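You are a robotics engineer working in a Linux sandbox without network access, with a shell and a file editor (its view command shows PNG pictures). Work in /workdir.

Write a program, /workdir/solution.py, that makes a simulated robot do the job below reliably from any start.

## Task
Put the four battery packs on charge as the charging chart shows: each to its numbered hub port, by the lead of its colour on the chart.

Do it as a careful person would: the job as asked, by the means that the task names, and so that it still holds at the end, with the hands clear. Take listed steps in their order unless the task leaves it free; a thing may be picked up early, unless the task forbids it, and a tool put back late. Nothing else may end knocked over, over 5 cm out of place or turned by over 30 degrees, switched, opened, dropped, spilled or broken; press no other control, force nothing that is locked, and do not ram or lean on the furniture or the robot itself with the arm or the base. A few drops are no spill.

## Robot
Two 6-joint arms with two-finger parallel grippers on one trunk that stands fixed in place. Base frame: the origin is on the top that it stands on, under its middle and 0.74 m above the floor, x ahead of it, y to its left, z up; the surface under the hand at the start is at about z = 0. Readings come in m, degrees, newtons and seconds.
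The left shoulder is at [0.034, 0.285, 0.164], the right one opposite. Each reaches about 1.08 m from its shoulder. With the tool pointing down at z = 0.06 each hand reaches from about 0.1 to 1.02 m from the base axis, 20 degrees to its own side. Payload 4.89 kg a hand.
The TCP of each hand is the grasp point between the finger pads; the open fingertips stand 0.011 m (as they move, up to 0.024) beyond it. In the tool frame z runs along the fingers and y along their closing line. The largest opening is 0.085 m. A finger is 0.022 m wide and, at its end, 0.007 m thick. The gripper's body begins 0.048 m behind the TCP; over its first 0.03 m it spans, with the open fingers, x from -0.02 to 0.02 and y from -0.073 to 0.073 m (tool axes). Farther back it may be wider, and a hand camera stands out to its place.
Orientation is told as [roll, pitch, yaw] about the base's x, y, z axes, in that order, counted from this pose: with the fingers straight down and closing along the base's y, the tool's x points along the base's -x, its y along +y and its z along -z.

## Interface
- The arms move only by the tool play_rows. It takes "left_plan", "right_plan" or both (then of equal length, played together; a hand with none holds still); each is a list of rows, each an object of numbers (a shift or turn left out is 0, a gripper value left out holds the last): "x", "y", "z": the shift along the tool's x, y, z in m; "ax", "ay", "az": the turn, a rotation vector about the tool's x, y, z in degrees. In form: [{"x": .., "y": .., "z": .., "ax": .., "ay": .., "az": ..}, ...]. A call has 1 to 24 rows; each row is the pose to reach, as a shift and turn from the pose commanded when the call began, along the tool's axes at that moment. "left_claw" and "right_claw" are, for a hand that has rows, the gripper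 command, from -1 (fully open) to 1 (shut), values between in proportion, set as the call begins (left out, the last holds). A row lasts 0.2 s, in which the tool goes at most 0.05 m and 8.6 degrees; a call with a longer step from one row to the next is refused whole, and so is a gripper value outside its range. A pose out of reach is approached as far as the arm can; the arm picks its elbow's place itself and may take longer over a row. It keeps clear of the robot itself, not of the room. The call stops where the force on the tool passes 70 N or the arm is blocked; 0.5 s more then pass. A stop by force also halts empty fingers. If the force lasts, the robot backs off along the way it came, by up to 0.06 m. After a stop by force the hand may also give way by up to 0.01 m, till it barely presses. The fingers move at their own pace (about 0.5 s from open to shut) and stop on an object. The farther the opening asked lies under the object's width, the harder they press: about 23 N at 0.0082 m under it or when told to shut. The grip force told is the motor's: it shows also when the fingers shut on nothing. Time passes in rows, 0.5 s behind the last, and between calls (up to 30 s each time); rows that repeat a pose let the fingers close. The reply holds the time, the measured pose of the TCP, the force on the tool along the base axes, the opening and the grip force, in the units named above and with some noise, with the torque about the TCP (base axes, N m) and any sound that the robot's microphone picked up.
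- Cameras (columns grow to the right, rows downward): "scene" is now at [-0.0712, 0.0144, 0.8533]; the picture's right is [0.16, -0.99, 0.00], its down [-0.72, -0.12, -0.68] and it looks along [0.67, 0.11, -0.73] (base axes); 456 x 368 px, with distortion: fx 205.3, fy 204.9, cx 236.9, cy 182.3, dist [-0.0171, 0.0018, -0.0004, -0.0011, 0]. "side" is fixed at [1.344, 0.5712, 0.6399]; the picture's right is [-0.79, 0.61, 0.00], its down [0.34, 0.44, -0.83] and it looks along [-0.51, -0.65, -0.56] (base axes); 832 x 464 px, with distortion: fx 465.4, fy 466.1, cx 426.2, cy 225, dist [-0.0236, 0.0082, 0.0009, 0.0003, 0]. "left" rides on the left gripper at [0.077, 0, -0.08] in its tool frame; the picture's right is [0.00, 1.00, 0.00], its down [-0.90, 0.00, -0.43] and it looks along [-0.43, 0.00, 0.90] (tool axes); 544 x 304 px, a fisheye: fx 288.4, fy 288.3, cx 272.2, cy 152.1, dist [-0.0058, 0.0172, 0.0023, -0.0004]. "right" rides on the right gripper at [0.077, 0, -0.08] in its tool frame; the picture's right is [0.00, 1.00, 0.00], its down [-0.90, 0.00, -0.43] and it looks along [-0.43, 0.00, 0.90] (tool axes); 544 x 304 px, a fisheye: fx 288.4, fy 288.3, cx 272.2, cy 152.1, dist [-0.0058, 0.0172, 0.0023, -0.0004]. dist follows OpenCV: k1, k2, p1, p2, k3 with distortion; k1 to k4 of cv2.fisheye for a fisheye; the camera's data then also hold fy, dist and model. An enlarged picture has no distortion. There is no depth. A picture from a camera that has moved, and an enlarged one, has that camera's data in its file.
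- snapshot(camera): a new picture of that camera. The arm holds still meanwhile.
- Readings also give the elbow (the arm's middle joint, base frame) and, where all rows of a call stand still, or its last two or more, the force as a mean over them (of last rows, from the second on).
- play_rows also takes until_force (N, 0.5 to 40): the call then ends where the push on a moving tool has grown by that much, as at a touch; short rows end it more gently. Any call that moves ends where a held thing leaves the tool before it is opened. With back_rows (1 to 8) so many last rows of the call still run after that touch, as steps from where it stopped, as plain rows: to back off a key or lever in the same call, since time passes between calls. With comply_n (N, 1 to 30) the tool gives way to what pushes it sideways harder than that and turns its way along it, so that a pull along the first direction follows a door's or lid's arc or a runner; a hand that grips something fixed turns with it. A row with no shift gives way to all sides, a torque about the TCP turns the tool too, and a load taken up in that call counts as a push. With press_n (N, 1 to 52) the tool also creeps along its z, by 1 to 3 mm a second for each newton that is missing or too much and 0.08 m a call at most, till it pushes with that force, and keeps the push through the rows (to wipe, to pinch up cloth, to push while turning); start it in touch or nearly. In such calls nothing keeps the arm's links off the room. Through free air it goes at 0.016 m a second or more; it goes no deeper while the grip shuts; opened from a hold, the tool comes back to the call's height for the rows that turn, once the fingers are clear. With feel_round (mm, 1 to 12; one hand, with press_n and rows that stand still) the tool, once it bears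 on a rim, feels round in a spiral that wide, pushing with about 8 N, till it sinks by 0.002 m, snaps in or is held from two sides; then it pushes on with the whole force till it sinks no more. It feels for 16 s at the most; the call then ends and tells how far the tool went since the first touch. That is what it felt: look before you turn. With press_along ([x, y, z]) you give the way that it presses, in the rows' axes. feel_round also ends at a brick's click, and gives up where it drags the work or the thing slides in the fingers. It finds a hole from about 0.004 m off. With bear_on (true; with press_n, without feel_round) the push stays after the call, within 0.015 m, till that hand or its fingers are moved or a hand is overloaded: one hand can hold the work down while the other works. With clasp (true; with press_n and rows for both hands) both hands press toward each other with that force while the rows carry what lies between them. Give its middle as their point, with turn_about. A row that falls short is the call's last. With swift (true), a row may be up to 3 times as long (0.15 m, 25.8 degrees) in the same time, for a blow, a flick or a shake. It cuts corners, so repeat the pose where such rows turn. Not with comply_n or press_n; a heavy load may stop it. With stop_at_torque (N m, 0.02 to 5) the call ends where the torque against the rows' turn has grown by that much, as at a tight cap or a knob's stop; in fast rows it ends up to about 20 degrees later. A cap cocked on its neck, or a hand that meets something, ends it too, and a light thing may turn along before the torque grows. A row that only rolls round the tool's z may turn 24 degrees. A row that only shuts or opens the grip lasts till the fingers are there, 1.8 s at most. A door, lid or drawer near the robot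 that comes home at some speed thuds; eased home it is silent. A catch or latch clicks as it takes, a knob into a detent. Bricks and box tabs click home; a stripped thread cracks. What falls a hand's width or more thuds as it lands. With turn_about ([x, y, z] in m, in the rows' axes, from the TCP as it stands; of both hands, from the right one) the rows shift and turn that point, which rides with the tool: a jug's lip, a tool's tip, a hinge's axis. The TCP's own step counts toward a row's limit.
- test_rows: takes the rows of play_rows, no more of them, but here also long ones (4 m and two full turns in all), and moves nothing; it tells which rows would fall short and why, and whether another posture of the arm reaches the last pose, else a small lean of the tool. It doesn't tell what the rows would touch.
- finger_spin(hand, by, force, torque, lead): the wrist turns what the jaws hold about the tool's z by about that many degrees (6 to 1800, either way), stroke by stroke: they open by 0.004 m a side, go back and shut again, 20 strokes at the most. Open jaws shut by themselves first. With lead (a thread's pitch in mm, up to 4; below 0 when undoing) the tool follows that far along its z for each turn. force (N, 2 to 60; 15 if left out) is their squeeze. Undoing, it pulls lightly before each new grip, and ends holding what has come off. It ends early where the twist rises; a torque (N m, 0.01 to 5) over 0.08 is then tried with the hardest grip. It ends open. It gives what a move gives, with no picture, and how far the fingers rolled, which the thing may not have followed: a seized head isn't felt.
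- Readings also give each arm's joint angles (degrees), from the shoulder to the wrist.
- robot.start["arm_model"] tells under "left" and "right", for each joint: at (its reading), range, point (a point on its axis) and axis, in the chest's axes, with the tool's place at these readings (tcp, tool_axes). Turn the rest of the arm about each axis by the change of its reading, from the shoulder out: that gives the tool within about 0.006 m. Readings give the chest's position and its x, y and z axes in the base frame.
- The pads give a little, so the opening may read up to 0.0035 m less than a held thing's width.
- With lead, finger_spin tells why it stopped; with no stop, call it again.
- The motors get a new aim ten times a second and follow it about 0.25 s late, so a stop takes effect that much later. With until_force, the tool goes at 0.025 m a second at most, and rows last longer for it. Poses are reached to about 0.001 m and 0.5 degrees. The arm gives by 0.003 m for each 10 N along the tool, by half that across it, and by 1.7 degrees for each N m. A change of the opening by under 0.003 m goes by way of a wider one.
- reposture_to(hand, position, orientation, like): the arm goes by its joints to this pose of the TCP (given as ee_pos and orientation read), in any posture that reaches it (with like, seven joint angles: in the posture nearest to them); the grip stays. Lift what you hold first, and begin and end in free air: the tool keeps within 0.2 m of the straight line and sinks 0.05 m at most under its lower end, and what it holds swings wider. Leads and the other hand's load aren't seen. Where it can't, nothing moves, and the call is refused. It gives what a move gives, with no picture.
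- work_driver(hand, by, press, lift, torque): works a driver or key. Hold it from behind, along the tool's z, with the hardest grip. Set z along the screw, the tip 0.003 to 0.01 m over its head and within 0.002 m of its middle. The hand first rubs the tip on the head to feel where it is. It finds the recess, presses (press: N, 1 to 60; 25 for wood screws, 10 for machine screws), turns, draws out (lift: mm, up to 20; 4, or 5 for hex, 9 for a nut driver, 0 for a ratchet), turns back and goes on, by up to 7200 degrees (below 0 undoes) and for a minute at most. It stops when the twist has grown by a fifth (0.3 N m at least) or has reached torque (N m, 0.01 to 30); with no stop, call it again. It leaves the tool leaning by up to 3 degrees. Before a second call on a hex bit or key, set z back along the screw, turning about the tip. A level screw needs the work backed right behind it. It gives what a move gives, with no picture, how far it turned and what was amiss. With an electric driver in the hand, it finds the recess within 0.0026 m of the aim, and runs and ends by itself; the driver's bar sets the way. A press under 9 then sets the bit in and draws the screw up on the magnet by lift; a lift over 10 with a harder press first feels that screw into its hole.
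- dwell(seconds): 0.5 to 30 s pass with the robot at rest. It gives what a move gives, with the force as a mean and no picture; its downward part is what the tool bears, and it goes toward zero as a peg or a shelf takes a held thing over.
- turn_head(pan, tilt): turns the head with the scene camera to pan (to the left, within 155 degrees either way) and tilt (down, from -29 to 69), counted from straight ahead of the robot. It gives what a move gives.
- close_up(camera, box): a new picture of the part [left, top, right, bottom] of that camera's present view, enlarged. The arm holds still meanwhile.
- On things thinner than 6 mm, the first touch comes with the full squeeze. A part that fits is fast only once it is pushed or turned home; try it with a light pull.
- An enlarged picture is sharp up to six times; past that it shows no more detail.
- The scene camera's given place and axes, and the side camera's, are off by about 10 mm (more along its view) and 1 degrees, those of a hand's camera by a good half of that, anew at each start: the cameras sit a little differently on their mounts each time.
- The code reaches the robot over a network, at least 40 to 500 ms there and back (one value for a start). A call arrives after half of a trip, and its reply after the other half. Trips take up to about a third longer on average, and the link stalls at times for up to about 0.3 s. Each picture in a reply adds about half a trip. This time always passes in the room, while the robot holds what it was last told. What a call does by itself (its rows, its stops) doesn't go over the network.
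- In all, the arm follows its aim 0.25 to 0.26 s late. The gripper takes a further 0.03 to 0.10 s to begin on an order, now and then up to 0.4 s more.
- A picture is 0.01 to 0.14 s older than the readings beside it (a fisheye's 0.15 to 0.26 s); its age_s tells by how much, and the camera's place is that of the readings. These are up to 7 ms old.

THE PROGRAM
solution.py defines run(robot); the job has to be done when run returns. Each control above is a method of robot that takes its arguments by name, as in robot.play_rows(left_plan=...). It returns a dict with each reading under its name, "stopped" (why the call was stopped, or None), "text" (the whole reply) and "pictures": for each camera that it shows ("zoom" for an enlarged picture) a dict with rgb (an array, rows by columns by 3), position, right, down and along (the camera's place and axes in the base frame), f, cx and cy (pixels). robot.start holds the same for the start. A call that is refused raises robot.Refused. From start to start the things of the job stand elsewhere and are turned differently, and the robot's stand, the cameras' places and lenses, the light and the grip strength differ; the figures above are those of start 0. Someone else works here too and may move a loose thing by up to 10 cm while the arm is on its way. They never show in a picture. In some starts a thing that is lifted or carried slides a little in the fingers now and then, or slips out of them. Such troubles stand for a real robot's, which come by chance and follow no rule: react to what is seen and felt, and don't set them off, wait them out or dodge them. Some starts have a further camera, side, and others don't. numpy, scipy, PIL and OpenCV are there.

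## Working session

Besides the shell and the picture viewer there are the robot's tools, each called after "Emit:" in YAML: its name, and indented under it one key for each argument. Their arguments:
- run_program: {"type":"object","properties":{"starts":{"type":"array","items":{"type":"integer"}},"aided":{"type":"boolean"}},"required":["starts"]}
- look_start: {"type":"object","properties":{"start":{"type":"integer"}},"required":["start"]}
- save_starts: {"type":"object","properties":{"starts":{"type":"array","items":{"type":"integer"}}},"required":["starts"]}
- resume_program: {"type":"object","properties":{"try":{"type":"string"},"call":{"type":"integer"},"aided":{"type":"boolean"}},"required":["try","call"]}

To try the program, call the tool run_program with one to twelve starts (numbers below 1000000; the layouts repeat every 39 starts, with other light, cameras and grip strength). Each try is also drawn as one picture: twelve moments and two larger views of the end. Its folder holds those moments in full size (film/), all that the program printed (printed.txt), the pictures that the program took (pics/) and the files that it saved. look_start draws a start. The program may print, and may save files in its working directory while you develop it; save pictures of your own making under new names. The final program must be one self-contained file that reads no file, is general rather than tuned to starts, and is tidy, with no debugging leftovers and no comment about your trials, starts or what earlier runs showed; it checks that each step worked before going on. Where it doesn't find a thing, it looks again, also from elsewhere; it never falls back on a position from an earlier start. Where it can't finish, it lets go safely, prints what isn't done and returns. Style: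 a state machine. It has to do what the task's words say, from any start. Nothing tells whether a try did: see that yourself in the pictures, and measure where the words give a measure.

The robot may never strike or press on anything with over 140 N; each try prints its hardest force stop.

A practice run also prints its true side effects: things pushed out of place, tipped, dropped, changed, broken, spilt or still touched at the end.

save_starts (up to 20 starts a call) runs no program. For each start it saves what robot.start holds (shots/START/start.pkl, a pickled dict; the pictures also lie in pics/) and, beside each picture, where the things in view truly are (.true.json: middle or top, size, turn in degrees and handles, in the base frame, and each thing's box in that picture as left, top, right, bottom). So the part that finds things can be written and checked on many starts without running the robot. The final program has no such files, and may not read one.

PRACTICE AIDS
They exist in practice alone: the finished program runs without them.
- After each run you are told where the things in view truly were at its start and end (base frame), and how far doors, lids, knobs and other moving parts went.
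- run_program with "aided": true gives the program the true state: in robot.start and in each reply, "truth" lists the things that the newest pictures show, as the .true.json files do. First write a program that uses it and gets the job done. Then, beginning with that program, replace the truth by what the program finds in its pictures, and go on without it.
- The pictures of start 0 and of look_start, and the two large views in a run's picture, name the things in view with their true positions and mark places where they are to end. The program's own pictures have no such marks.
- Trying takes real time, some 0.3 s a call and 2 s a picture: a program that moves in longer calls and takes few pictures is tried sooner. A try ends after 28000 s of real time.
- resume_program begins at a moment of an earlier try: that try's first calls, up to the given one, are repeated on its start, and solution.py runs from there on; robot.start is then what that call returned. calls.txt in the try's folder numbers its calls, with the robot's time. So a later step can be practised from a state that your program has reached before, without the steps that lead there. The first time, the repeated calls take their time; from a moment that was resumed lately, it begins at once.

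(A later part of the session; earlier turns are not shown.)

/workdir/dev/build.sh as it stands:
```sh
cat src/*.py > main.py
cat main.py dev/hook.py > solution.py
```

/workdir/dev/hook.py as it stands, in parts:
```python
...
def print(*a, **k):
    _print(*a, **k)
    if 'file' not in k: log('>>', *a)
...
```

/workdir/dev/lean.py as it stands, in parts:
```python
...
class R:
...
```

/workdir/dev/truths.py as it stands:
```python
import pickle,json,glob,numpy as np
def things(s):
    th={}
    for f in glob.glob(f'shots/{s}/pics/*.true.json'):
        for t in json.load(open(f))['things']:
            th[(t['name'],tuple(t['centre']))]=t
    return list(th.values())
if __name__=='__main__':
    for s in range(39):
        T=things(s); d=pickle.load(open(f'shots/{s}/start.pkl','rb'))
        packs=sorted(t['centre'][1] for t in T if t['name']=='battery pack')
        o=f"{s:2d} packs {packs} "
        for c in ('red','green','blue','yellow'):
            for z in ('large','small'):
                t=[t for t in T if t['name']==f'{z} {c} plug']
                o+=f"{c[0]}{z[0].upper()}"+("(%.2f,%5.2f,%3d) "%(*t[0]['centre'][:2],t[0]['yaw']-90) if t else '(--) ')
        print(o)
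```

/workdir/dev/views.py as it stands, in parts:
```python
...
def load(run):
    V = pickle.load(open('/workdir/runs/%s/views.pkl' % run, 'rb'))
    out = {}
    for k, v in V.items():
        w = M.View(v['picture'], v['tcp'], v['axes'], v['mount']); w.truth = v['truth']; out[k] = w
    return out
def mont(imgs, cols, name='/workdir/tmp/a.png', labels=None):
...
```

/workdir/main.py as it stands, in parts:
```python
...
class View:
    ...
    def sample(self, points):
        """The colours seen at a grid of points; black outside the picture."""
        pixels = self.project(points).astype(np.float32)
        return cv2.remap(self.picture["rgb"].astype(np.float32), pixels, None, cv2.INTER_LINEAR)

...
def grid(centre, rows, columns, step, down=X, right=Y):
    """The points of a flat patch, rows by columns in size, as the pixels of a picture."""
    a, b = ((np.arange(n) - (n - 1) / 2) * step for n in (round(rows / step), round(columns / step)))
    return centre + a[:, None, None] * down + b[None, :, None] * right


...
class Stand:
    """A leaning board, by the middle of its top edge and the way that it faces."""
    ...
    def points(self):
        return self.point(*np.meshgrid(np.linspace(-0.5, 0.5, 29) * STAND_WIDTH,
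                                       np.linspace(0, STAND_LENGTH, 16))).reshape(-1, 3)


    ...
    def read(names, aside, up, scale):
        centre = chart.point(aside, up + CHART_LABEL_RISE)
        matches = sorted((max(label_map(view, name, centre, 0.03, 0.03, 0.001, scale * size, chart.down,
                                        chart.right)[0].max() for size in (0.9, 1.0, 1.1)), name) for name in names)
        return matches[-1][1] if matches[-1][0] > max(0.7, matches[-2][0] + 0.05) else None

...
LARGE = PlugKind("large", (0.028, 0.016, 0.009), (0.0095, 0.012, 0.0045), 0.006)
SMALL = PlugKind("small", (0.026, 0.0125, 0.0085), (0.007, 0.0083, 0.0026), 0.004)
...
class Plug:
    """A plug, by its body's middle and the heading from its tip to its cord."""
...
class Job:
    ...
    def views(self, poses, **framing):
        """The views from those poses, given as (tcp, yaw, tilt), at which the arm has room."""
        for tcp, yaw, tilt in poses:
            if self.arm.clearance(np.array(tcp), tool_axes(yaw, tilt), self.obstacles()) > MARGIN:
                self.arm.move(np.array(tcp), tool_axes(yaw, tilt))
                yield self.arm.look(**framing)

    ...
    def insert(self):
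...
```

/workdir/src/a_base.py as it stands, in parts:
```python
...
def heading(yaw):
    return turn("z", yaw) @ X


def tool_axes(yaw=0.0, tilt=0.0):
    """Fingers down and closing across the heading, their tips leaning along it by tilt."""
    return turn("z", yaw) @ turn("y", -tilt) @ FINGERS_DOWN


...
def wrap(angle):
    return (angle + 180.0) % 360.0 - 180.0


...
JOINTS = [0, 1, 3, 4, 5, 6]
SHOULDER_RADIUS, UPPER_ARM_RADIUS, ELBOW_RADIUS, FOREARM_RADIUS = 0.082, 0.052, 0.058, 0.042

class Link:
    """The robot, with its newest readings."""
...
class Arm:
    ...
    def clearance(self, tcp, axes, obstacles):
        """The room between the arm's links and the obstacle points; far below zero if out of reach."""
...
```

View /workdir/tmp/a.png

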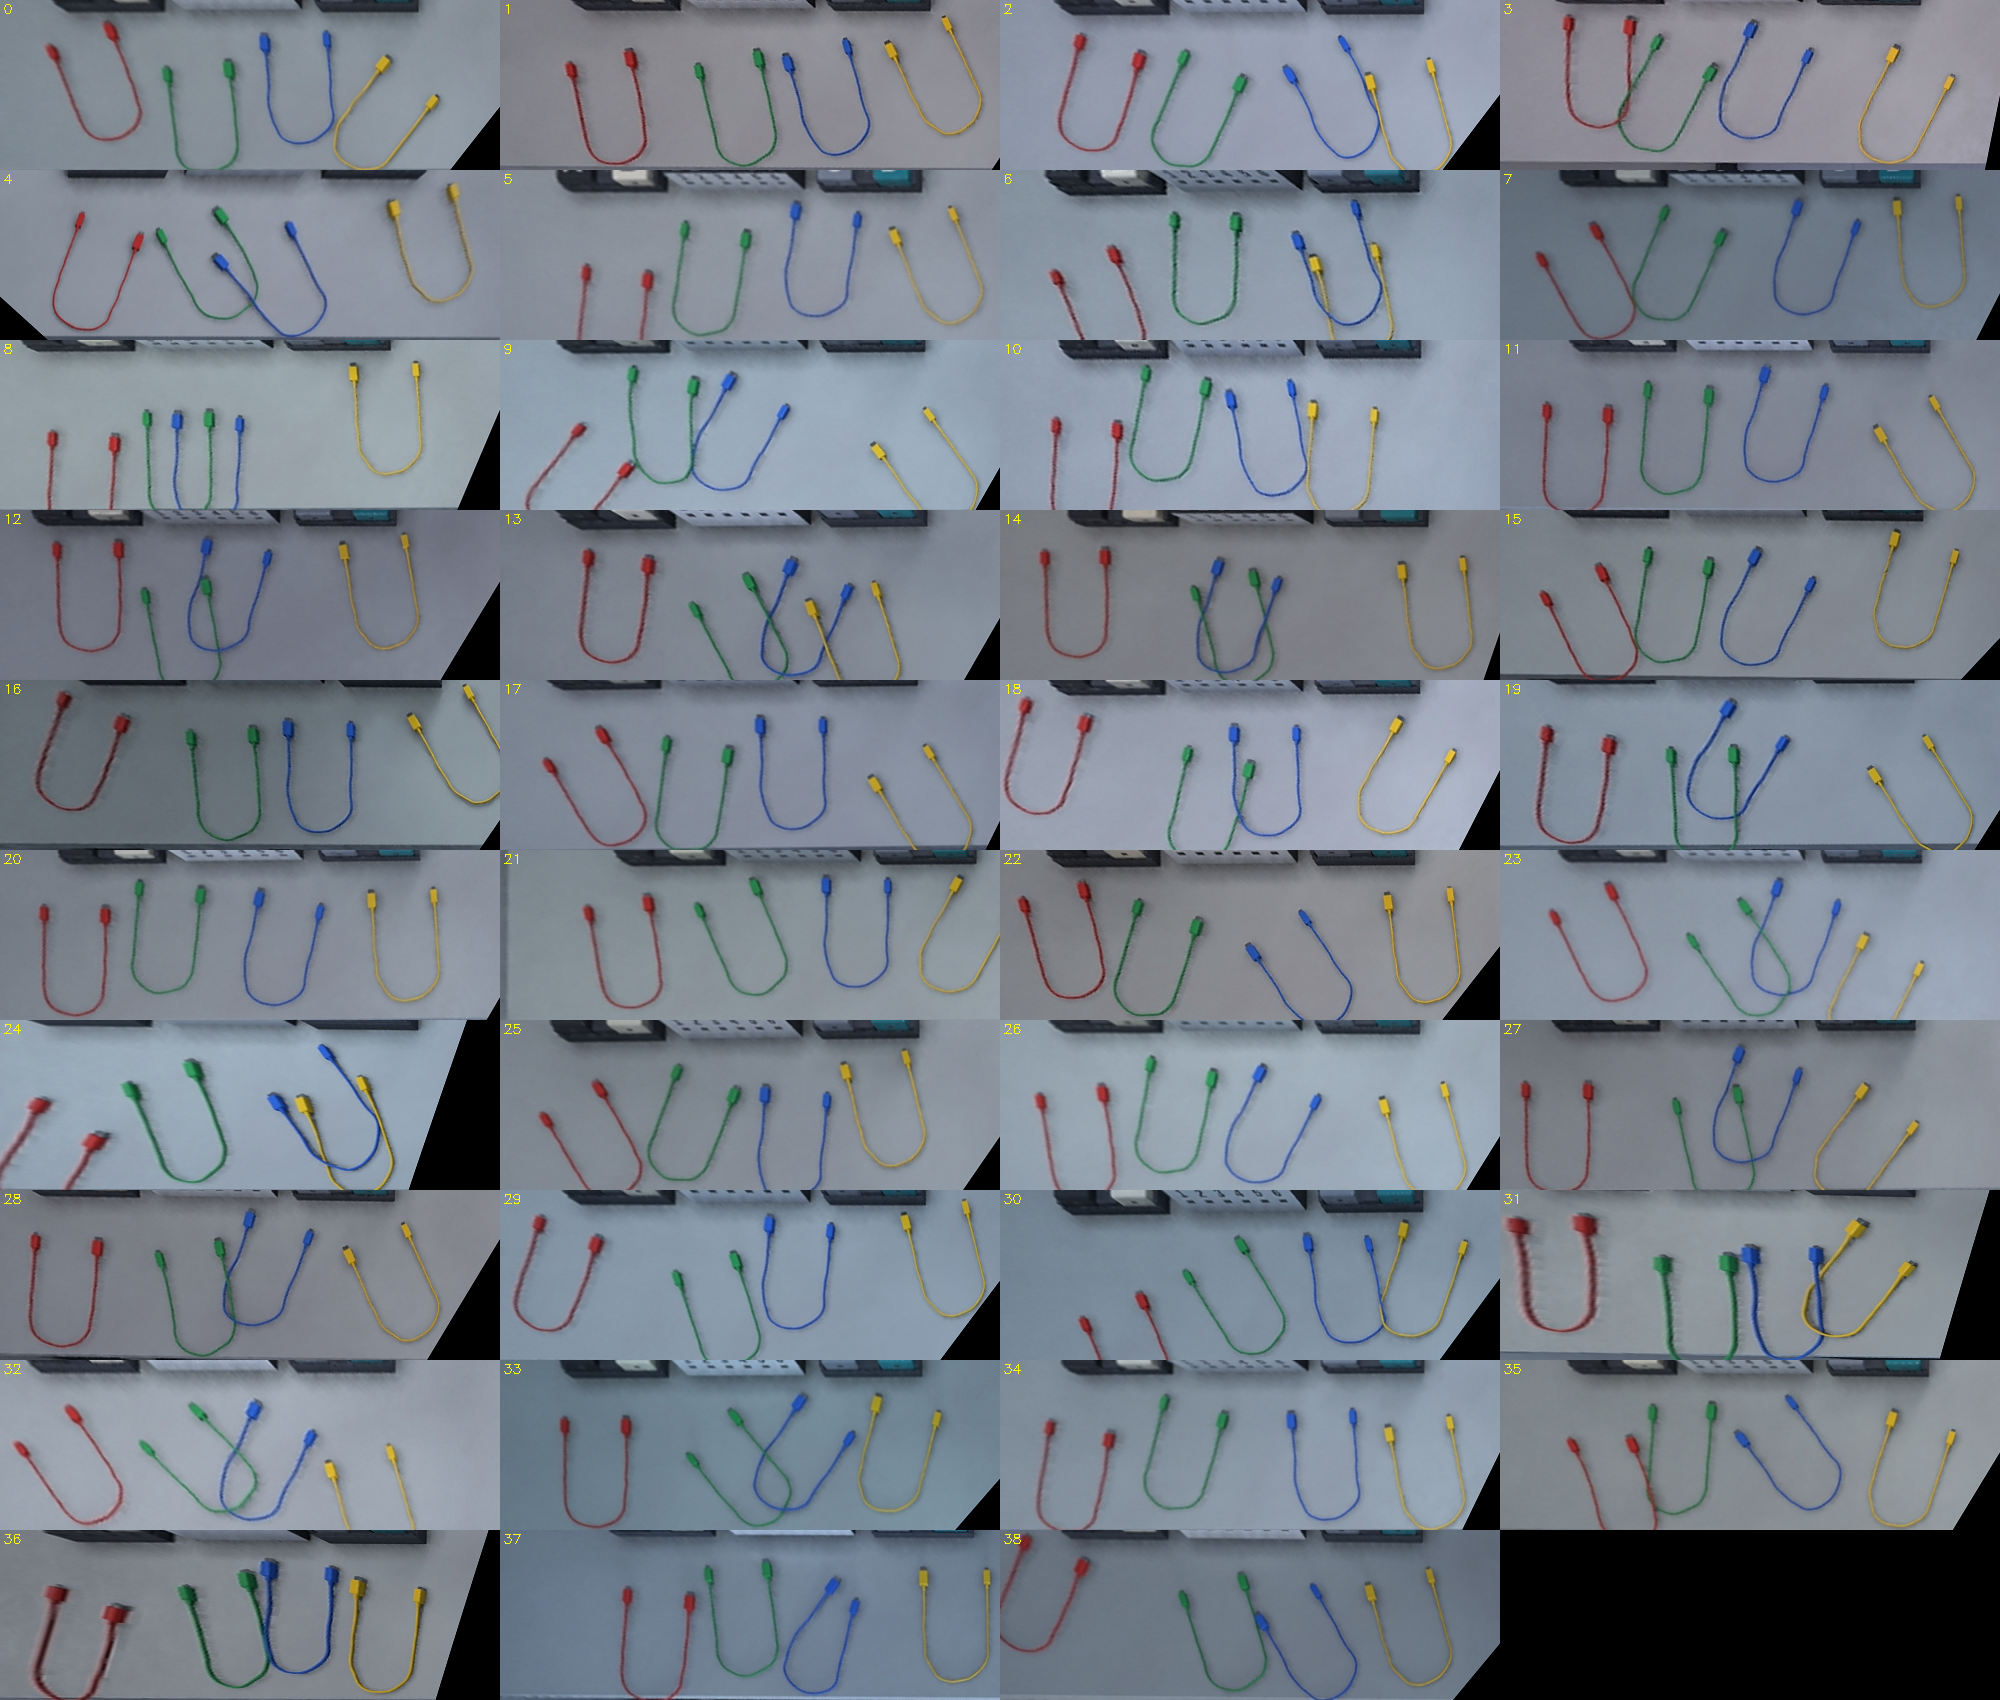

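```bash
cd /workdir && python3 - <<'E'
import sys; sys.path.insert(0,'/workdir/dev')
from views import *
from main import *
ims=[];lab=[]
for s,y in ((4,-.1),(8,-.14),(12,-.11),(13,.02),(14,-.08),(19,-.05),(32,-.1),(24,.1)):
    V=load('012_start%d'%s); ks=[k for k in V if 'overview' in k][1:2]
    for k in ks:
        v=V[k]; ims.append(v.sample(grid(np.array([.92,y,.003]),.28,.26,.0006))); lab.append('%d %s'%(s,k))
mont(ims,4,labels=lab)
E
```

```text
(no output)
```

View /workdir/tmp/a.png

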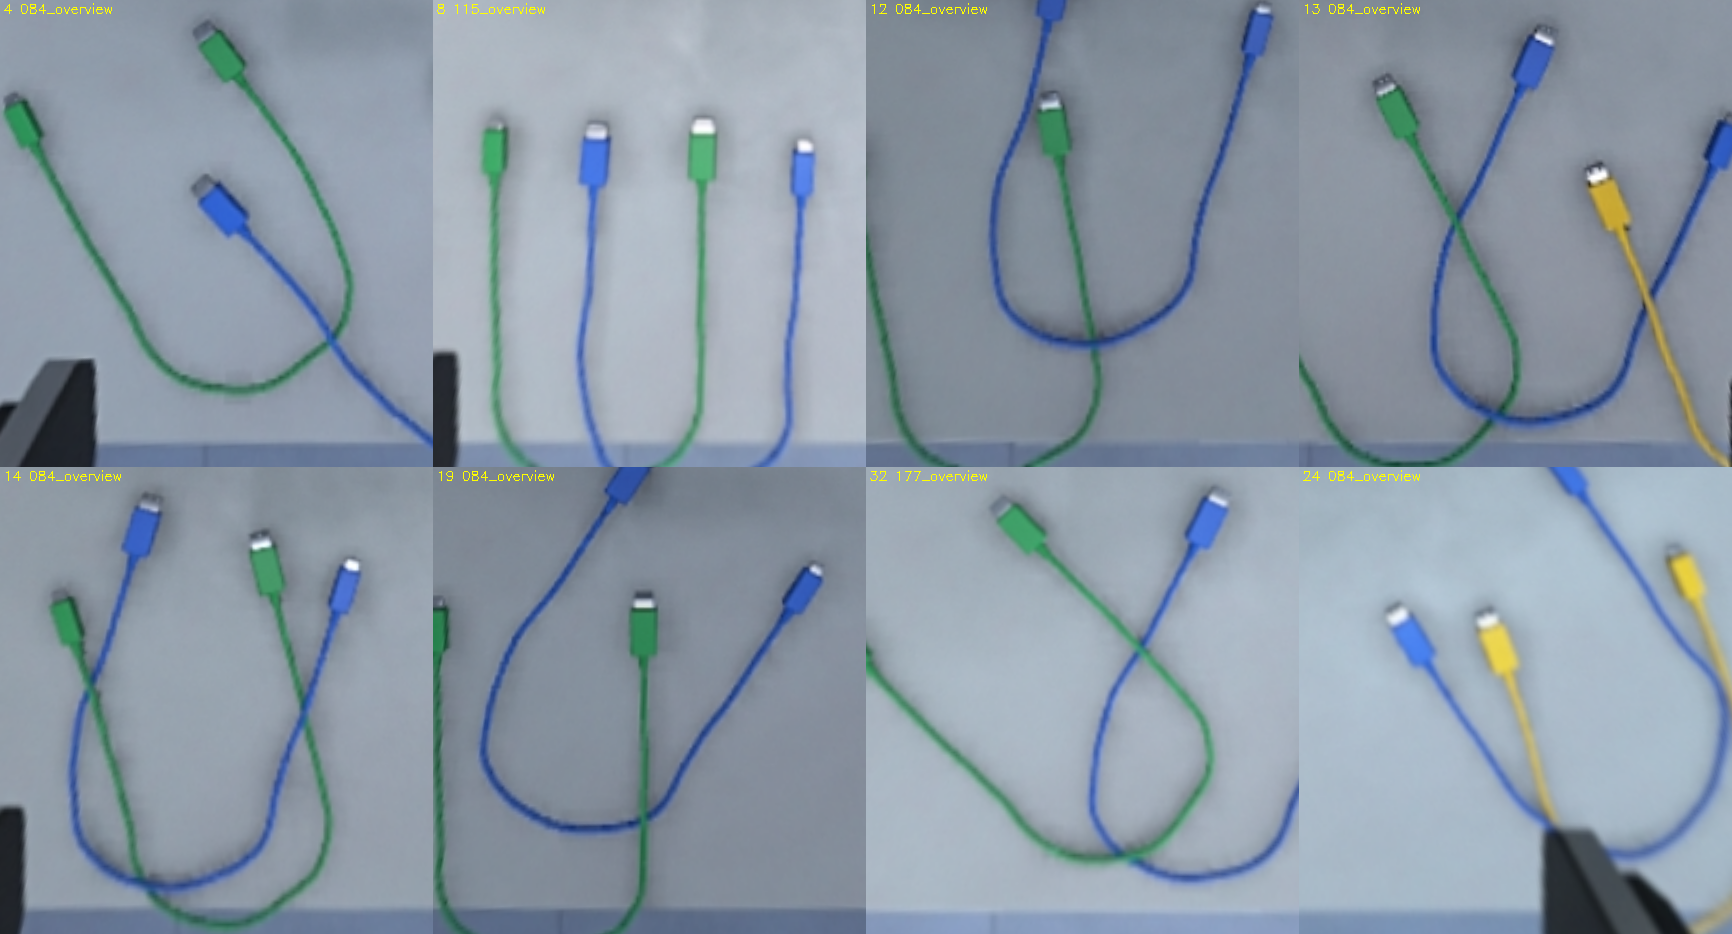

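```bash
cd /workdir && cat > dev/held.py <<'E'
import re, sys, glob, numpy as np
np.set_printoptions(precision=1, suppress=True)
num = lambda s: np.array([float(x) for x in s.split()])
for f in sorted(glob.glob('/workdir/runs/%s_start*/log.txt' % sys.argv[1])):
    L = open(f).read().split('\n'); state = ''; out = []
    for l in L:
        m = re.match(r'\[\d+ t=\d+\] (\w+)', l)
        if m: state = m[1]
        m = re.match(r'\s+(large|small) (\w+) plug', l)
        if m: name = m[2][0] + m[1][0].upper()
        m = re.search(r'offset \[(.*?)\]', l)
        if m: off = num(m[1])
        m = re.search(r'true \[(.*?)\] yaw (\S+) tilt (\S+) .* tcp \[(.*?)\] F \[(.*?)\]', l)
        if m and state == 'carry':
            d = (num(m[1]) - num(m[4]) - off) * 1000
            out.append('%s(%.1f,%.1f,%.1f y%s t%s F%.0f)' % (name, *d, m[2], int(m[3]) - 90, np.linalg.norm(num(m[5]))))
        if state == 'shift' and l.startswith('['): out.append('shift-' + name)
        if 'pop' in l or 'thud' in l or 'left the tool' in l: out.append('<%s %s>' % (state, l.strip()[-60:]))
    print(f.split('/')[-2], ' '.join(out))
E
python3 dev/held.py 012
```

```text
012_start12 shift-gL bL(0.8,0.1,0.8 y0 t0 F1) rL(-0.3,-0.2,0.4 y0 t0 F1) gL(0.1,-0.3,0.8 y0 t0 F1) rS(0.9,-0.1,0.0 y0 t0 F1) shift-gS gS(0.7,0.2,0.0 y0 t0 F1) shift-bS yS(0.6,-0.3,0.1 y0 t0 F0) yL(0.4,-0.2,0.8 y0 t0 F1) shift-bS bS(0.7,0.0,0.0 y0 t0 F2)
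012_start13 gL(1.2,0.1,1.4 y0 t-1 F1) bL(0.3,0.2,0.1 y-1 t1 F1) rL(0.9,-0.3,0.4 y0 t0 F1) rS(0.5,-0.1,0.2 y0 t1 F1) gS(0.1,-0.5,0.2 y0 t0 F1) bS(0.8,0.4,0.0 y0 t0 F1) yS(-0.1,-0.3,0.1 y0 t0 F1) shift-yL shift-yL yL(0.7,0.0,0.6 y0 t0 F1)
012_start14 gL(-0.2,0.1,0.8 y0 t1 F1) bL(0.6,-0.3,0.9 y0 t0 F1) rL(0.6,-0.6,0.0 y0 t0 F1) rS(0.1,-0.1,-0.1 y0 t0 F1) gS(0.6,0.4,0.3 y0 t0 F0) bS(0.6,-0.3,0.3 y0 t0 F1) yS(0.1,0.3,0.7 y0 t0 F0) yL(1.2,0.3,0.7 y0 t0 F1)
012_start19 gL(0.4,0.5,0.7 y0 t0 F1) bL(0.0,0.0,0.7 y-1 t0 F1) rL(0.1,0.3,0.7 y0 t0 F1) rS(0.3,-0.1,-0.1 y0 t0 F1) gS(-0.1,-0.5,0.5 y0 t2 F1) bS(0.8,-0.6,-0.4 y0 t1 F1) yS(-0.4,-0.3,0.2 y0 t0 F0) yL(-0.2,0.3,0.3 y0 t0 F0)
012_start22 
012_start24 gL(-0.4,0.5,0.3 y-1 t0 F1) rS(0.1,-0.5,0.4 y0 t1 F1) gS(-0.3,0.5,0.1 y0 t0 F0) bL(0.4,0.0,0.7 y0 t0 F1) bS(1.0,0.4,0.2 y0 t1 F1) yS(-0.0,0.4,-0.3 y0 t0 F1) shift-yL shift-yL yL(-0.3,0.3,0.6 y0 t0 F1)
012_start32 gL(0.2,-0.2,1.0 y0 t0 F0) bL(0.8,0.5,0.7 y-1 t0 F1) rL(0.7,-0.3,0.1 y0 t0 F1) rS(-0.2,-0.4,-0.5 y1 t1 F1) shift-gS gS(1.4,0.0,-0.2 y0 t0 F1) bS(0.8,0.0,0.0 y0 t1 F1) yS(-0.0,0.5,0.2 y0 t1 F1) yL(0.3,-0.4,-1.9 y0 t2 F1) shift-bS <shift ! 539 play_rows None ['heard: pop']> bS(0.9,0.1,-0.4 y0 t0 F1)
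012_start37 gL(-0.0,0.2,0.4 y0 t-1 F1) rL(-0.0,-0.4,0.0 y0 t0 F1) rS(0.7,0.5,-0.4 y0 t0 F1) gS(0.3,0.4,0.2 y0 t1 F1) bL(1.1,0.3,1.0 y-1 t0 F1) bS(0.4,0.2,0.2 y0 t-1 F1) yS(-0.1,0.4,0.4 y0 t-1 F1) yL(0.0,0.1,-0.0 y0 t0 F1)
012_start38 
012_start4 gL(0.4,-0.8,0.2 y1 t0 F1) bL(-0.4,0.4,1.4 y1 t-2 F1) rL(0.0,0.4,0.1 y0 t0 F0) rS(0.5,-0.3,0.7 y0 t1 F1) shift-gS shift-gS shift-gS shift-gS shift-gS shift-gS shift-rL <shift ! 356 play_rows None ['heard: pop']> rL(1.2,0.1,0.3 y0 t0 F1) shift-gS shift-bS yS(0.6,-0.1,0.3 y0 t0 F0) yL(1.6,0.3,0.2 y0 t0 F1) shift-bS bS(0.9,-0.3,0.1 y0 t0 F0)
012_start8 gL(-0.4,0.2,0.4 y0 t1 F0) bL(-0.0,0.1,0.6 y0 t0 F1) rL(1.1,-0.1,0.9 y0 t2 F1) rS(0.9,-0.3,0.1 y0 t0 F1) gS(1.0,-0.2,-0.3 y0 t1 F1) bS(-0.2,0.6,0.3 y0 t0 F1) yS(0.9,-0.3,0.3 y0 t0 F0) shift-yL yL(0.7,-0.1,-0.3 y-1 t0 F1)
012_start9 gL(0.4,-0.3,0.5 y-1 t0 F1) shift-bL shift-rL rS(0.4,0.5,0.2 y1 t0 F0) bL(0.3,0.3,0.2 y0 t-1 F1) shift-gS rL(0.5,0.1,-0.1 y0 t0 F0) gS(0.9,-0.4,0.1 y0 t0 F1) shift-bS yS(1.1,-0.1,0.0 y0 t0 F1) bS(-0.0,0.0,-0.1 y0 t1 F1)
```

```bash
cd /workdir && python3 - <<'E'
import sys; sys.path.insert(0,'/workdir/dev')
from views import *
from main import *
ims=[];lab=[]
for s in (4,9,24,32,12):
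    V=load('012_start%d'%s); L=open('runs/012_start%d/log.txt'%s).read()
    import re
    for m in re.finditer(r'direct=False\)\n\[(\d+) ',L):
        k='%03d_inspect'%int(m[1])
        if k in V: ims.append(cv2.resize(V[k].picture['rgb'],(272,272),interpolation=cv2.INTER_AREA)); lab.append('%d %s'%(s,k))
print(len(ims))
keep=[i for i in range(len(ims)) if i==0 or np.abs(ims[i].astype(int)-ims[i-1]).mean()>4]
mont([ims[i] for i in keep],6,labels=[lab[i] for i in keep])
E
```

```text
39
```

View /workdir/tmp/a.png

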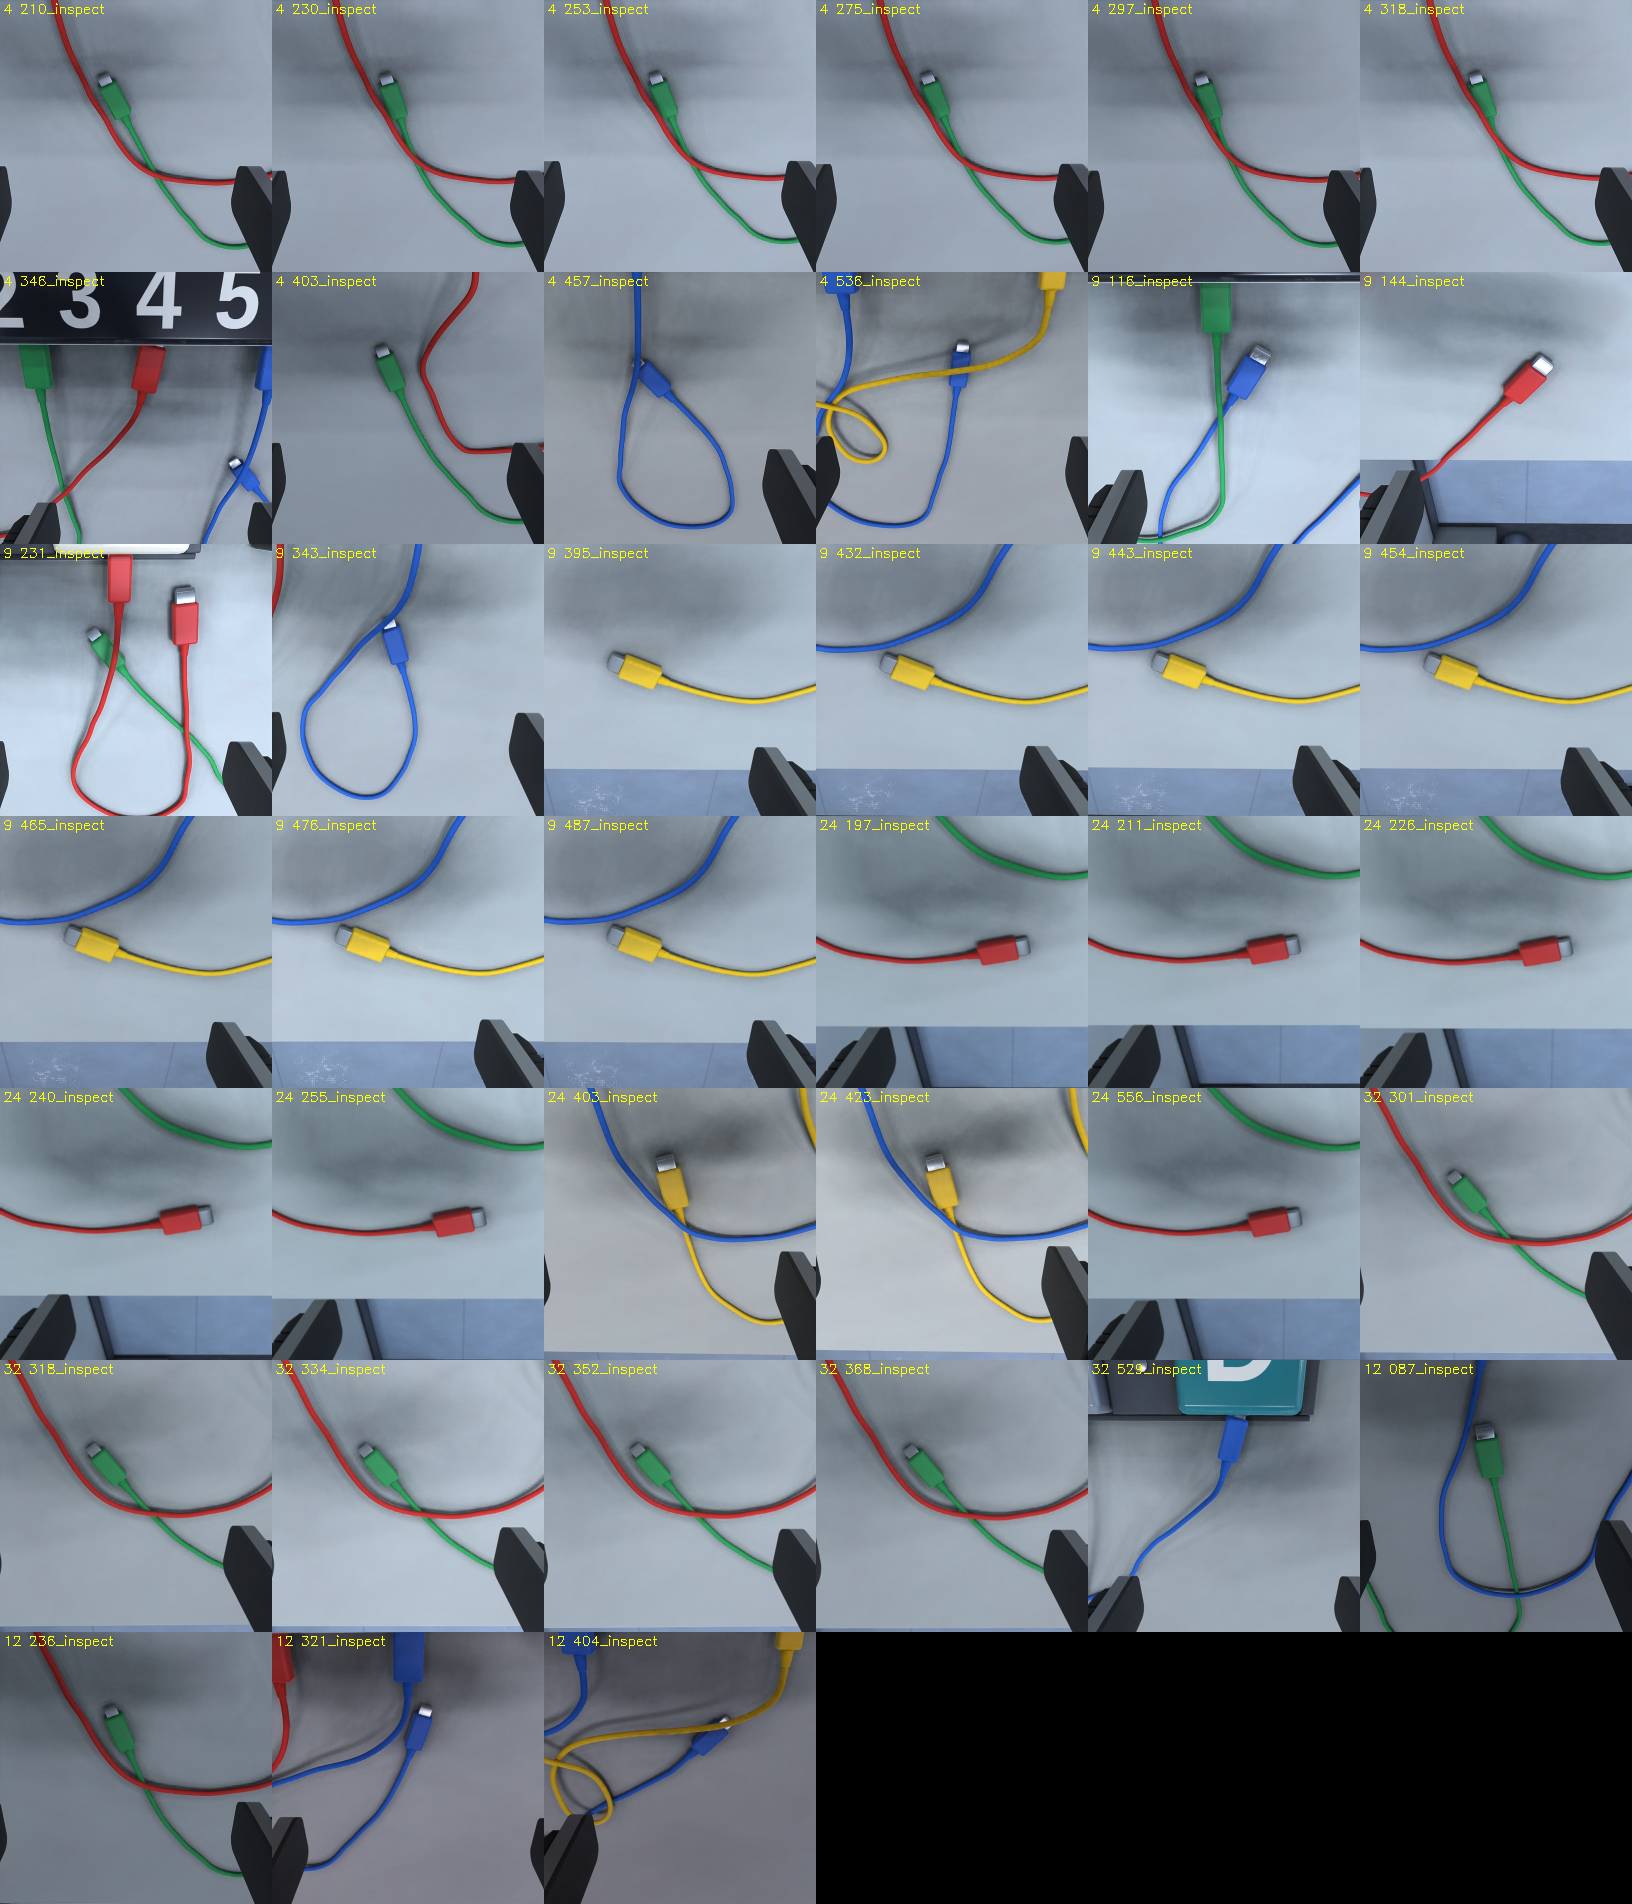

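```bash
cd /workdir
sed -i 's/0.082, 0.052, 0.058, 0.042/0.082, 0.052, 0.084, 0.042/' src/a_base.py && sh dev/build.sh && cat > dev/reach.py <<'E'
import sys, pickle, json, glob; sys.path.insert(0,'/workdir/dev')
from lean import *
from truths import things
def layout(s):
    T = things(s); packs = [t['centre'][1] for t in T if t['name'] == 'battery pack']
    hy = min((-.1, -.05, 0, .05), key=lambda h: sum(min(abs(p - h - o) for o in (-.31, -.2, .2, .31)) for p in packs))
    c = [t for t in T if t['name'] == 'charging chart'][0]
    chart = Stand(np.array([c['centre'][0] - .056, c['centre'][1], .265]), c['yaw'] - 90)
    plugs = {}
    for t in T:
        if t['name'].endswith('plug'):
            z, col, _ = t['name'].split(); k = LARGE if z == 'large' else SMALL
            plugs[col, k] = Plug(col, k, np.array([*t['centre'][:2], .0045]), wrap(t['yaw'] - 90))
    return hy, chart, plugs
SEAT = {('green', SMALL): -.31, ('red', SMALL): -.2, ('yellow', SMALL): .2, ('blue', SMALL): .31, ('green', LARGE): -.054, ('yellow', LARGE): -.018, ('red', LARGE): .018, ('blue', LARGE): .09}
if __name__ == '__main__':
  for s in range(39):
    hy, chart, plugs = layout(s); out = []
    arms = [Arm(Link(R(s)), n) for n in ('right', 'left')]
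    def ok(arm, point, yaw, tilt, m=.006):
        ob = np.vstack([chart.points(), Stand(np.array([.28, -.085 * arm.side, .262]), 180.).points()])
        ax = tool_axes(yaw, tilt); tcp = point - .022 * ax[:, 2]
        return min(arm.clearance(tcp + dz * Z, ax, ob) for dz in (0, .035)) > m
    for key, p in sorted(plugs.items(), key=lambda kv: SEAT[kv[0]]):
        o = ''
        for arm in arms:
            pt = p.middle + heading(p.yaw) * p.kind.hold; seat = np.array([.77, hy + SEAT[key], .028])
            if any(ok(arm, pt, p.yaw, t) and ok(arm, seat, 0, t) for t in (10, 12)): o += arm.name[0].upper()
        if not o:
            for arm in arms:
                t = [t for t in (10, 20, 28, 35) if ok(arm, pt, p.yaw, t)]
                if t: o += arm.name[0] + str(t[0])
        out.append('%s%s:%-6s' % (key[0][0], key[1].name[0].upper(), o or '!!!'))
    ob = np.vstack([chart.points(), Stand(np.array([.235, hy, .262]), 180.).points()])
    print('%2d %5.2f %5.2f' % (s, hy, chart.top[1] - hy), ''.join(out), [round(a.clearance(np.array([.805, hy + .05 * a.side, .32]), tool_axes(), ob), 2) for a in arms])
E
python3 dev/reach.py | sed 's/np.float64//g'
```

```text
 0 -0.05  0.03 gS:R     rS:R     gL:R     yL:L     rL:R     bL:RL    yS:L     bS:L      [(0.01), -1.0]
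 1 -0.05  0.00 gS:R     rS:R     gL:RL    yL:L     rL:R     bL:RL    yS:L     bS:L      [(0.01), -1.0]
 2 -0.05  0.00 gS:R     rS:R     gL:R     yL:L     rL:R     bL:L     yS:L     bS:L      [(0.01), -1.0]
 3 -0.05  0.04 gS:R     rS:R     gL:R     yL:L     rL:R     bL:RL    yS:L     bS:L      [(0.01), -1.0]
 4 -0.05 -0.04 gS:R     rS:R     gL:R     yL:L     rL:R     bL:R     yS:L     bS:L      [(0.01), -1.0]
 5 -0.05 -0.00 gS:R     rS:R     gL:RL    yL:L     rL:R     bL:RL    yS:L     bS:L      [(0.01), -1.0]Traceback (most recent call last):
  File "/workdir/dev/reach.py", line 18, in <module>
    hy, chart, plugs = layout(s); out = []
                       ~~~~~~^^^
  File "/workdir/dev/reach.py", line 7, in layout
    c = [t for t in T if t['name'] == 'charging chart'][0]
        ~~~~~~~~~~~~~~~~~~~~~~~~~~~~~~~~~~~~~~~~~~~~~~~^^^
IndexError: list index out of range
```

```bash
cd /workdir && sed -i "s/c = \[t for t in T if t\['name'\] == 'charging chart'\]\[0\]/c = ([t for t in T if t['name'] == 'charging chart'] + [dict(centre=[.465, hy], yaw=90)])[0]/; s/np.array(\[.805, hy + .05 \* a.side, .32\]), tool_axes()/np.array([.77, hy + .05 * a.side, .32]), tool_axes(0, -8)/" dev/reach.py && python3 dev/reach.py | sed 's/np.float64//g'
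```

```text
 0 -0.05  0.03 gS:R     rS:R     gL:R     yL:L     rL:R     bL:RL    yS:L     bS:L      [(-0.0), -1.0]
 1 -0.05  0.00 gS:R     rS:R     gL:RL    yL:L     rL:R     bL:RL    yS:L     bS:L      [(-0.0), -1.0]
 2 -0.05  0.00 gS:R     rS:R     gL:R     yL:L     rL:R     bL:L     yS:L     bS:L      [(-0.0), -1.0]
 3 -0.05  0.04 gS:R     rS:R     gL:R     yL:L     rL:R     bL:RL    yS:L     bS:L      [(-0.0), -1.0]
 4 -0.05 -0.04 gS:R     rS:R     gL:R     yL:L     rL:R     bL:R     yS:L     bS:L      [(0.0), -1.0]
 5 -0.05 -0.00 gS:R     rS:R     gL:RL    yL:L     rL:R     bL:RL    yS:L     bS:L      [(-0.0), -1.0]
 6 -0.05  0.00 gS:R     rS:R     gL:RL    yL:L     rL:R     bL:L     yS:L     bS:L      [(0.0), -1.0]
 7 -0.05  0.00 gS:R     rS:R     gL:R     yL:L     rL:R     bL:RL    yS:L     bS:L      [(-0.0), -1.0]
 8 -0.10  0.01 gS:R     rS:R     gL:R     yL:L     rL:R     bL:R     yS:L     bS:r20l28 [(0.02), -1.0]
 9 -0.05  0.00 gS:R     rS:R     gL:R     yL:L     rL:r28   bL:RL    yS:L     bS:L      [(-0.0), -1.0]
10 -0.05  0.00 gS:R     rS:R     gL:R     yL:L     rL:R     bL:R     yS:L     bS:L      [(0.0), -1.0]
11 -0.05  0.00 gS:R     rS:R     gL:R     yL:L     rL:R     bL:RL    yS:L     bS:L      [(0.0), -1.0]
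12 -0.10 -0.07 gS:R     rS:R     gL:R     yL:L     rL:R     bL:RL    yS:L     bS:L      [(0.02), -1.0]
13 -0.05  0.00 gS:R     rS:R     gL:R     yL:l20   rL:R     bL:RL    yS:L     bS:L      [(-0.0), -1.0]
14 -0.05  0.02 gS:R     rS:R     gL:R     yL:L     rL:R     bL:R     yS:L     bS:L      [(0.0), -1.0]
15 -0.05  0.00 gS:R     rS:R     gL:R     yL:L     rL:R     bL:RL    yS:L     bS:L      [(-0.0), -1.0]
16  0.00  0.00 gS:R     rS:R     gL:RL    yL:L     rL:R     bL:RL    yS:L     bS:L      [-1.0, -1.0]
17 -0.05  0.00 gS:R     rS:R     gL:R     yL:L     rL:R     bL:RL    yS:L     bS:L      [(-0.0), -1.0]
18 -0.05  0.05 gS:R     rS:R     gL:r20l28yL:L     rL:R     bL:RL    yS:L     bS:L      [(-0.0), -1.0]
19 -0.05  0.00 gS:R     rS:R     gL:R     yL:L     rL:R     bL:RL    yS:L     bS:L      [(-0.0), -1.0]
20 -0.05  0.00 gS:R     rS:R     gL:R     yL:L     rL:R     bL:RL    yS:L     bS:L      [(0.0), -1.0]
21  0.05  0.00 gS:R     rS:R     gL:RL    yL:L     rL:R     bL:RL    yS:L     bS:L      [-1.0, (-0.0)]
22 -0.05  0.00 gS:R     rS:R     gL:R     yL:L     rL:R     bL:r28   yS:L     bS:L      [(0.0), -1.0]
23 -0.05  0.00 gS:R     rS:R     gL:R     yL:L     rL:R     bL:RL    yS:L     bS:L      [(-0.0), -1.0]
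24 -0.05  0.00 gS:R     rS:R     gL:R     yL:L     rL:R     bL:r28l20yS:L     bS:L      [(0.0), -1.0]
25 -0.05  0.00 gS:R     rS:R     gL:R     yL:L     rL:R     bL:RL    yS:L     bS:L      [(-0.0), -1.0]
26 -0.05  0.02 gS:R     rS:R     gL:R     yL:L     rL:R     bL:RL    yS:L     bS:L      [(0.0), -1.0]
27 -0.05  0.00 gS:R     rS:R     gL:R     yL:L     rL:R     bL:RL    yS:L     bS:L      [(-0.0), -1.0]
28 -0.10  0.04 gS:R     rS:R     gL:R     yL:L     rL:R     bL:RL    yS:L     bS:L      [(0.02), -1.0]
29 -0.05  0.00 gS:R     rS:R     gL:R     yL:L     rL:R     bL:RL    yS:L     bS:L      [(-0.0), -1.0]
30 -0.05  0.00 gS:R     rS:R     gL:RL    yL:L     rL:R     bL:RL    yS:L     bS:L      [(-0.0), -1.0]
31 -0.05  0.02 gS:R     rS:R     gL:R     yL:L     rL:R     bL:RL    yS:L     bS:L      [(0.0), -1.0]
32 -0.10  0.00 gS:R     rS:R     gL:R     yL:L     rL:R     bL:RL    yS:L     bS:L      [(0.02), -1.0]
33 -0.05  0.04 gS:R     rS:R     gL:R     yL:L     rL:R     bL:RL    yS:L     bS:L      [(-0.0), -1.0]
34 -0.05 -0.03 gS:R     rS:R     gL:R     yL:L     rL:R     bL:RL    yS:L     bS:L      [(-0.0), -1.0]
35 -0.05  0.01 gS:R     rS:R     gL:R     yL:L     rL:R     bL:R     yS:L     bS:L      [(-0.0), -1.0]
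36 -0.05  0.03 gS:R     rS:R     gL:RL    yL:L     rL:R     bL:RL    yS:L     bS:L      [(-0.0), -1.0]
37  0.05  0.04 gS:R     rS:R     gL:RL    yL:L     rL:R     bL:L     yS:L     bS:L      [-1.0, (-0.0)]
38 -0.05  0.04 gS:R     rS:R     gL:RL    yL:L     rL:R     bL:r20   yS:L     bS:L      [(0.0), -1.0]
```

```bash
cd /workdir && cat > tmp/t.py <<'E'
import sys; sys.path.insert(0,'/workdir/dev')
from reach import *
for s in (8, 0, 16, 37):
    hy, chart, plugs = layout(s)
    for n in ('right', 'left'):
        a = Arm(Link(R(s)), n); ob = np.vstack([chart.points(), Stand(np.array([.28, -.085 * a.side, .262]), 180.).points()])
        print(hy, n, [[round(float(a.clearance(np.array([x, hy + d * a.side, z]), tool_axes(0, t), ob)), 2) for d in (0, .06, .12, .18, .24)] for x, z, t in ((.805, .28, 0), (.80, .26, 5), (.80, .22, 0))])
E
python3 tmp/t.py; python3 - <<'E'
import sys; sys.path.insert(0,'/workdir/dev')
from views import *
from main import *
ims=[];lab=[]
for s in (8,32):
    V=load('012_start%d'%s)
    for k in [k for k in V if 'read_plan' in k][:6]: ims.append(V[k].picture['rgb']); lab.append('%d %s'%(s,k))
mont(ims,3,labels=lab)
E
```

```text
-0.1 right [[0.1, 0.12, 0.14, 0.13, 0.12], [0.12, 0.14, 0.14, 0.13, 0.12], [0.11, 0.13, 0.14, 0.13, 0.12]]
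-0.1 left [[-1.0, -1.0, -1.0, 0.09, 0.12], [-1.0, 0.03, 0.09, 0.12, 0.13], [-1.0, -0.0, 0.07, 0.1, 0.12]]
-0.05 right [[0.07, 0.11, 0.12, 0.14, 0.13], [0.1, 0.13, 0.14, 0.14, 0.13], [0.09, 0.11, 0.13, 0.14, 0.13]]
-0.05 left [[-1.0, -1.0, 0.09, 0.11, 0.13], [-1.0, 0.08, 0.11, 0.13, 0.14], [-1.0, 0.06, 0.1, 0.12, 0.13]]
0 right [[-1.0, 0.08, 0.11, 0.13, 0.13], [0.08, 0.11, 0.13, 0.14, 0.13], [0.06, 0.09, 0.12, 0.13, 0.13]]
0 left [[-1.0, 0.08, 0.11, 0.13, 0.13], [0.08, 0.11, 0.13, 0.14, 0.13], [0.06, 0.09, 0.12, 0.13, 0.13]]
0.05 right [[-1.0, -1.0, 0.09, 0.11, 0.13], [-1.0, 0.08, 0.11, 0.13, 0.14], [-1.0, 0.06, 0.1, 0.12, 0.13]]
0.05 left [[0.07, 0.1, 0.12, 0.14, 0.13], [0.1, 0.13, 0.14, 0.14, 0.13], [0.09, 0.11, 0.13, 0.14, 0.13]]
```

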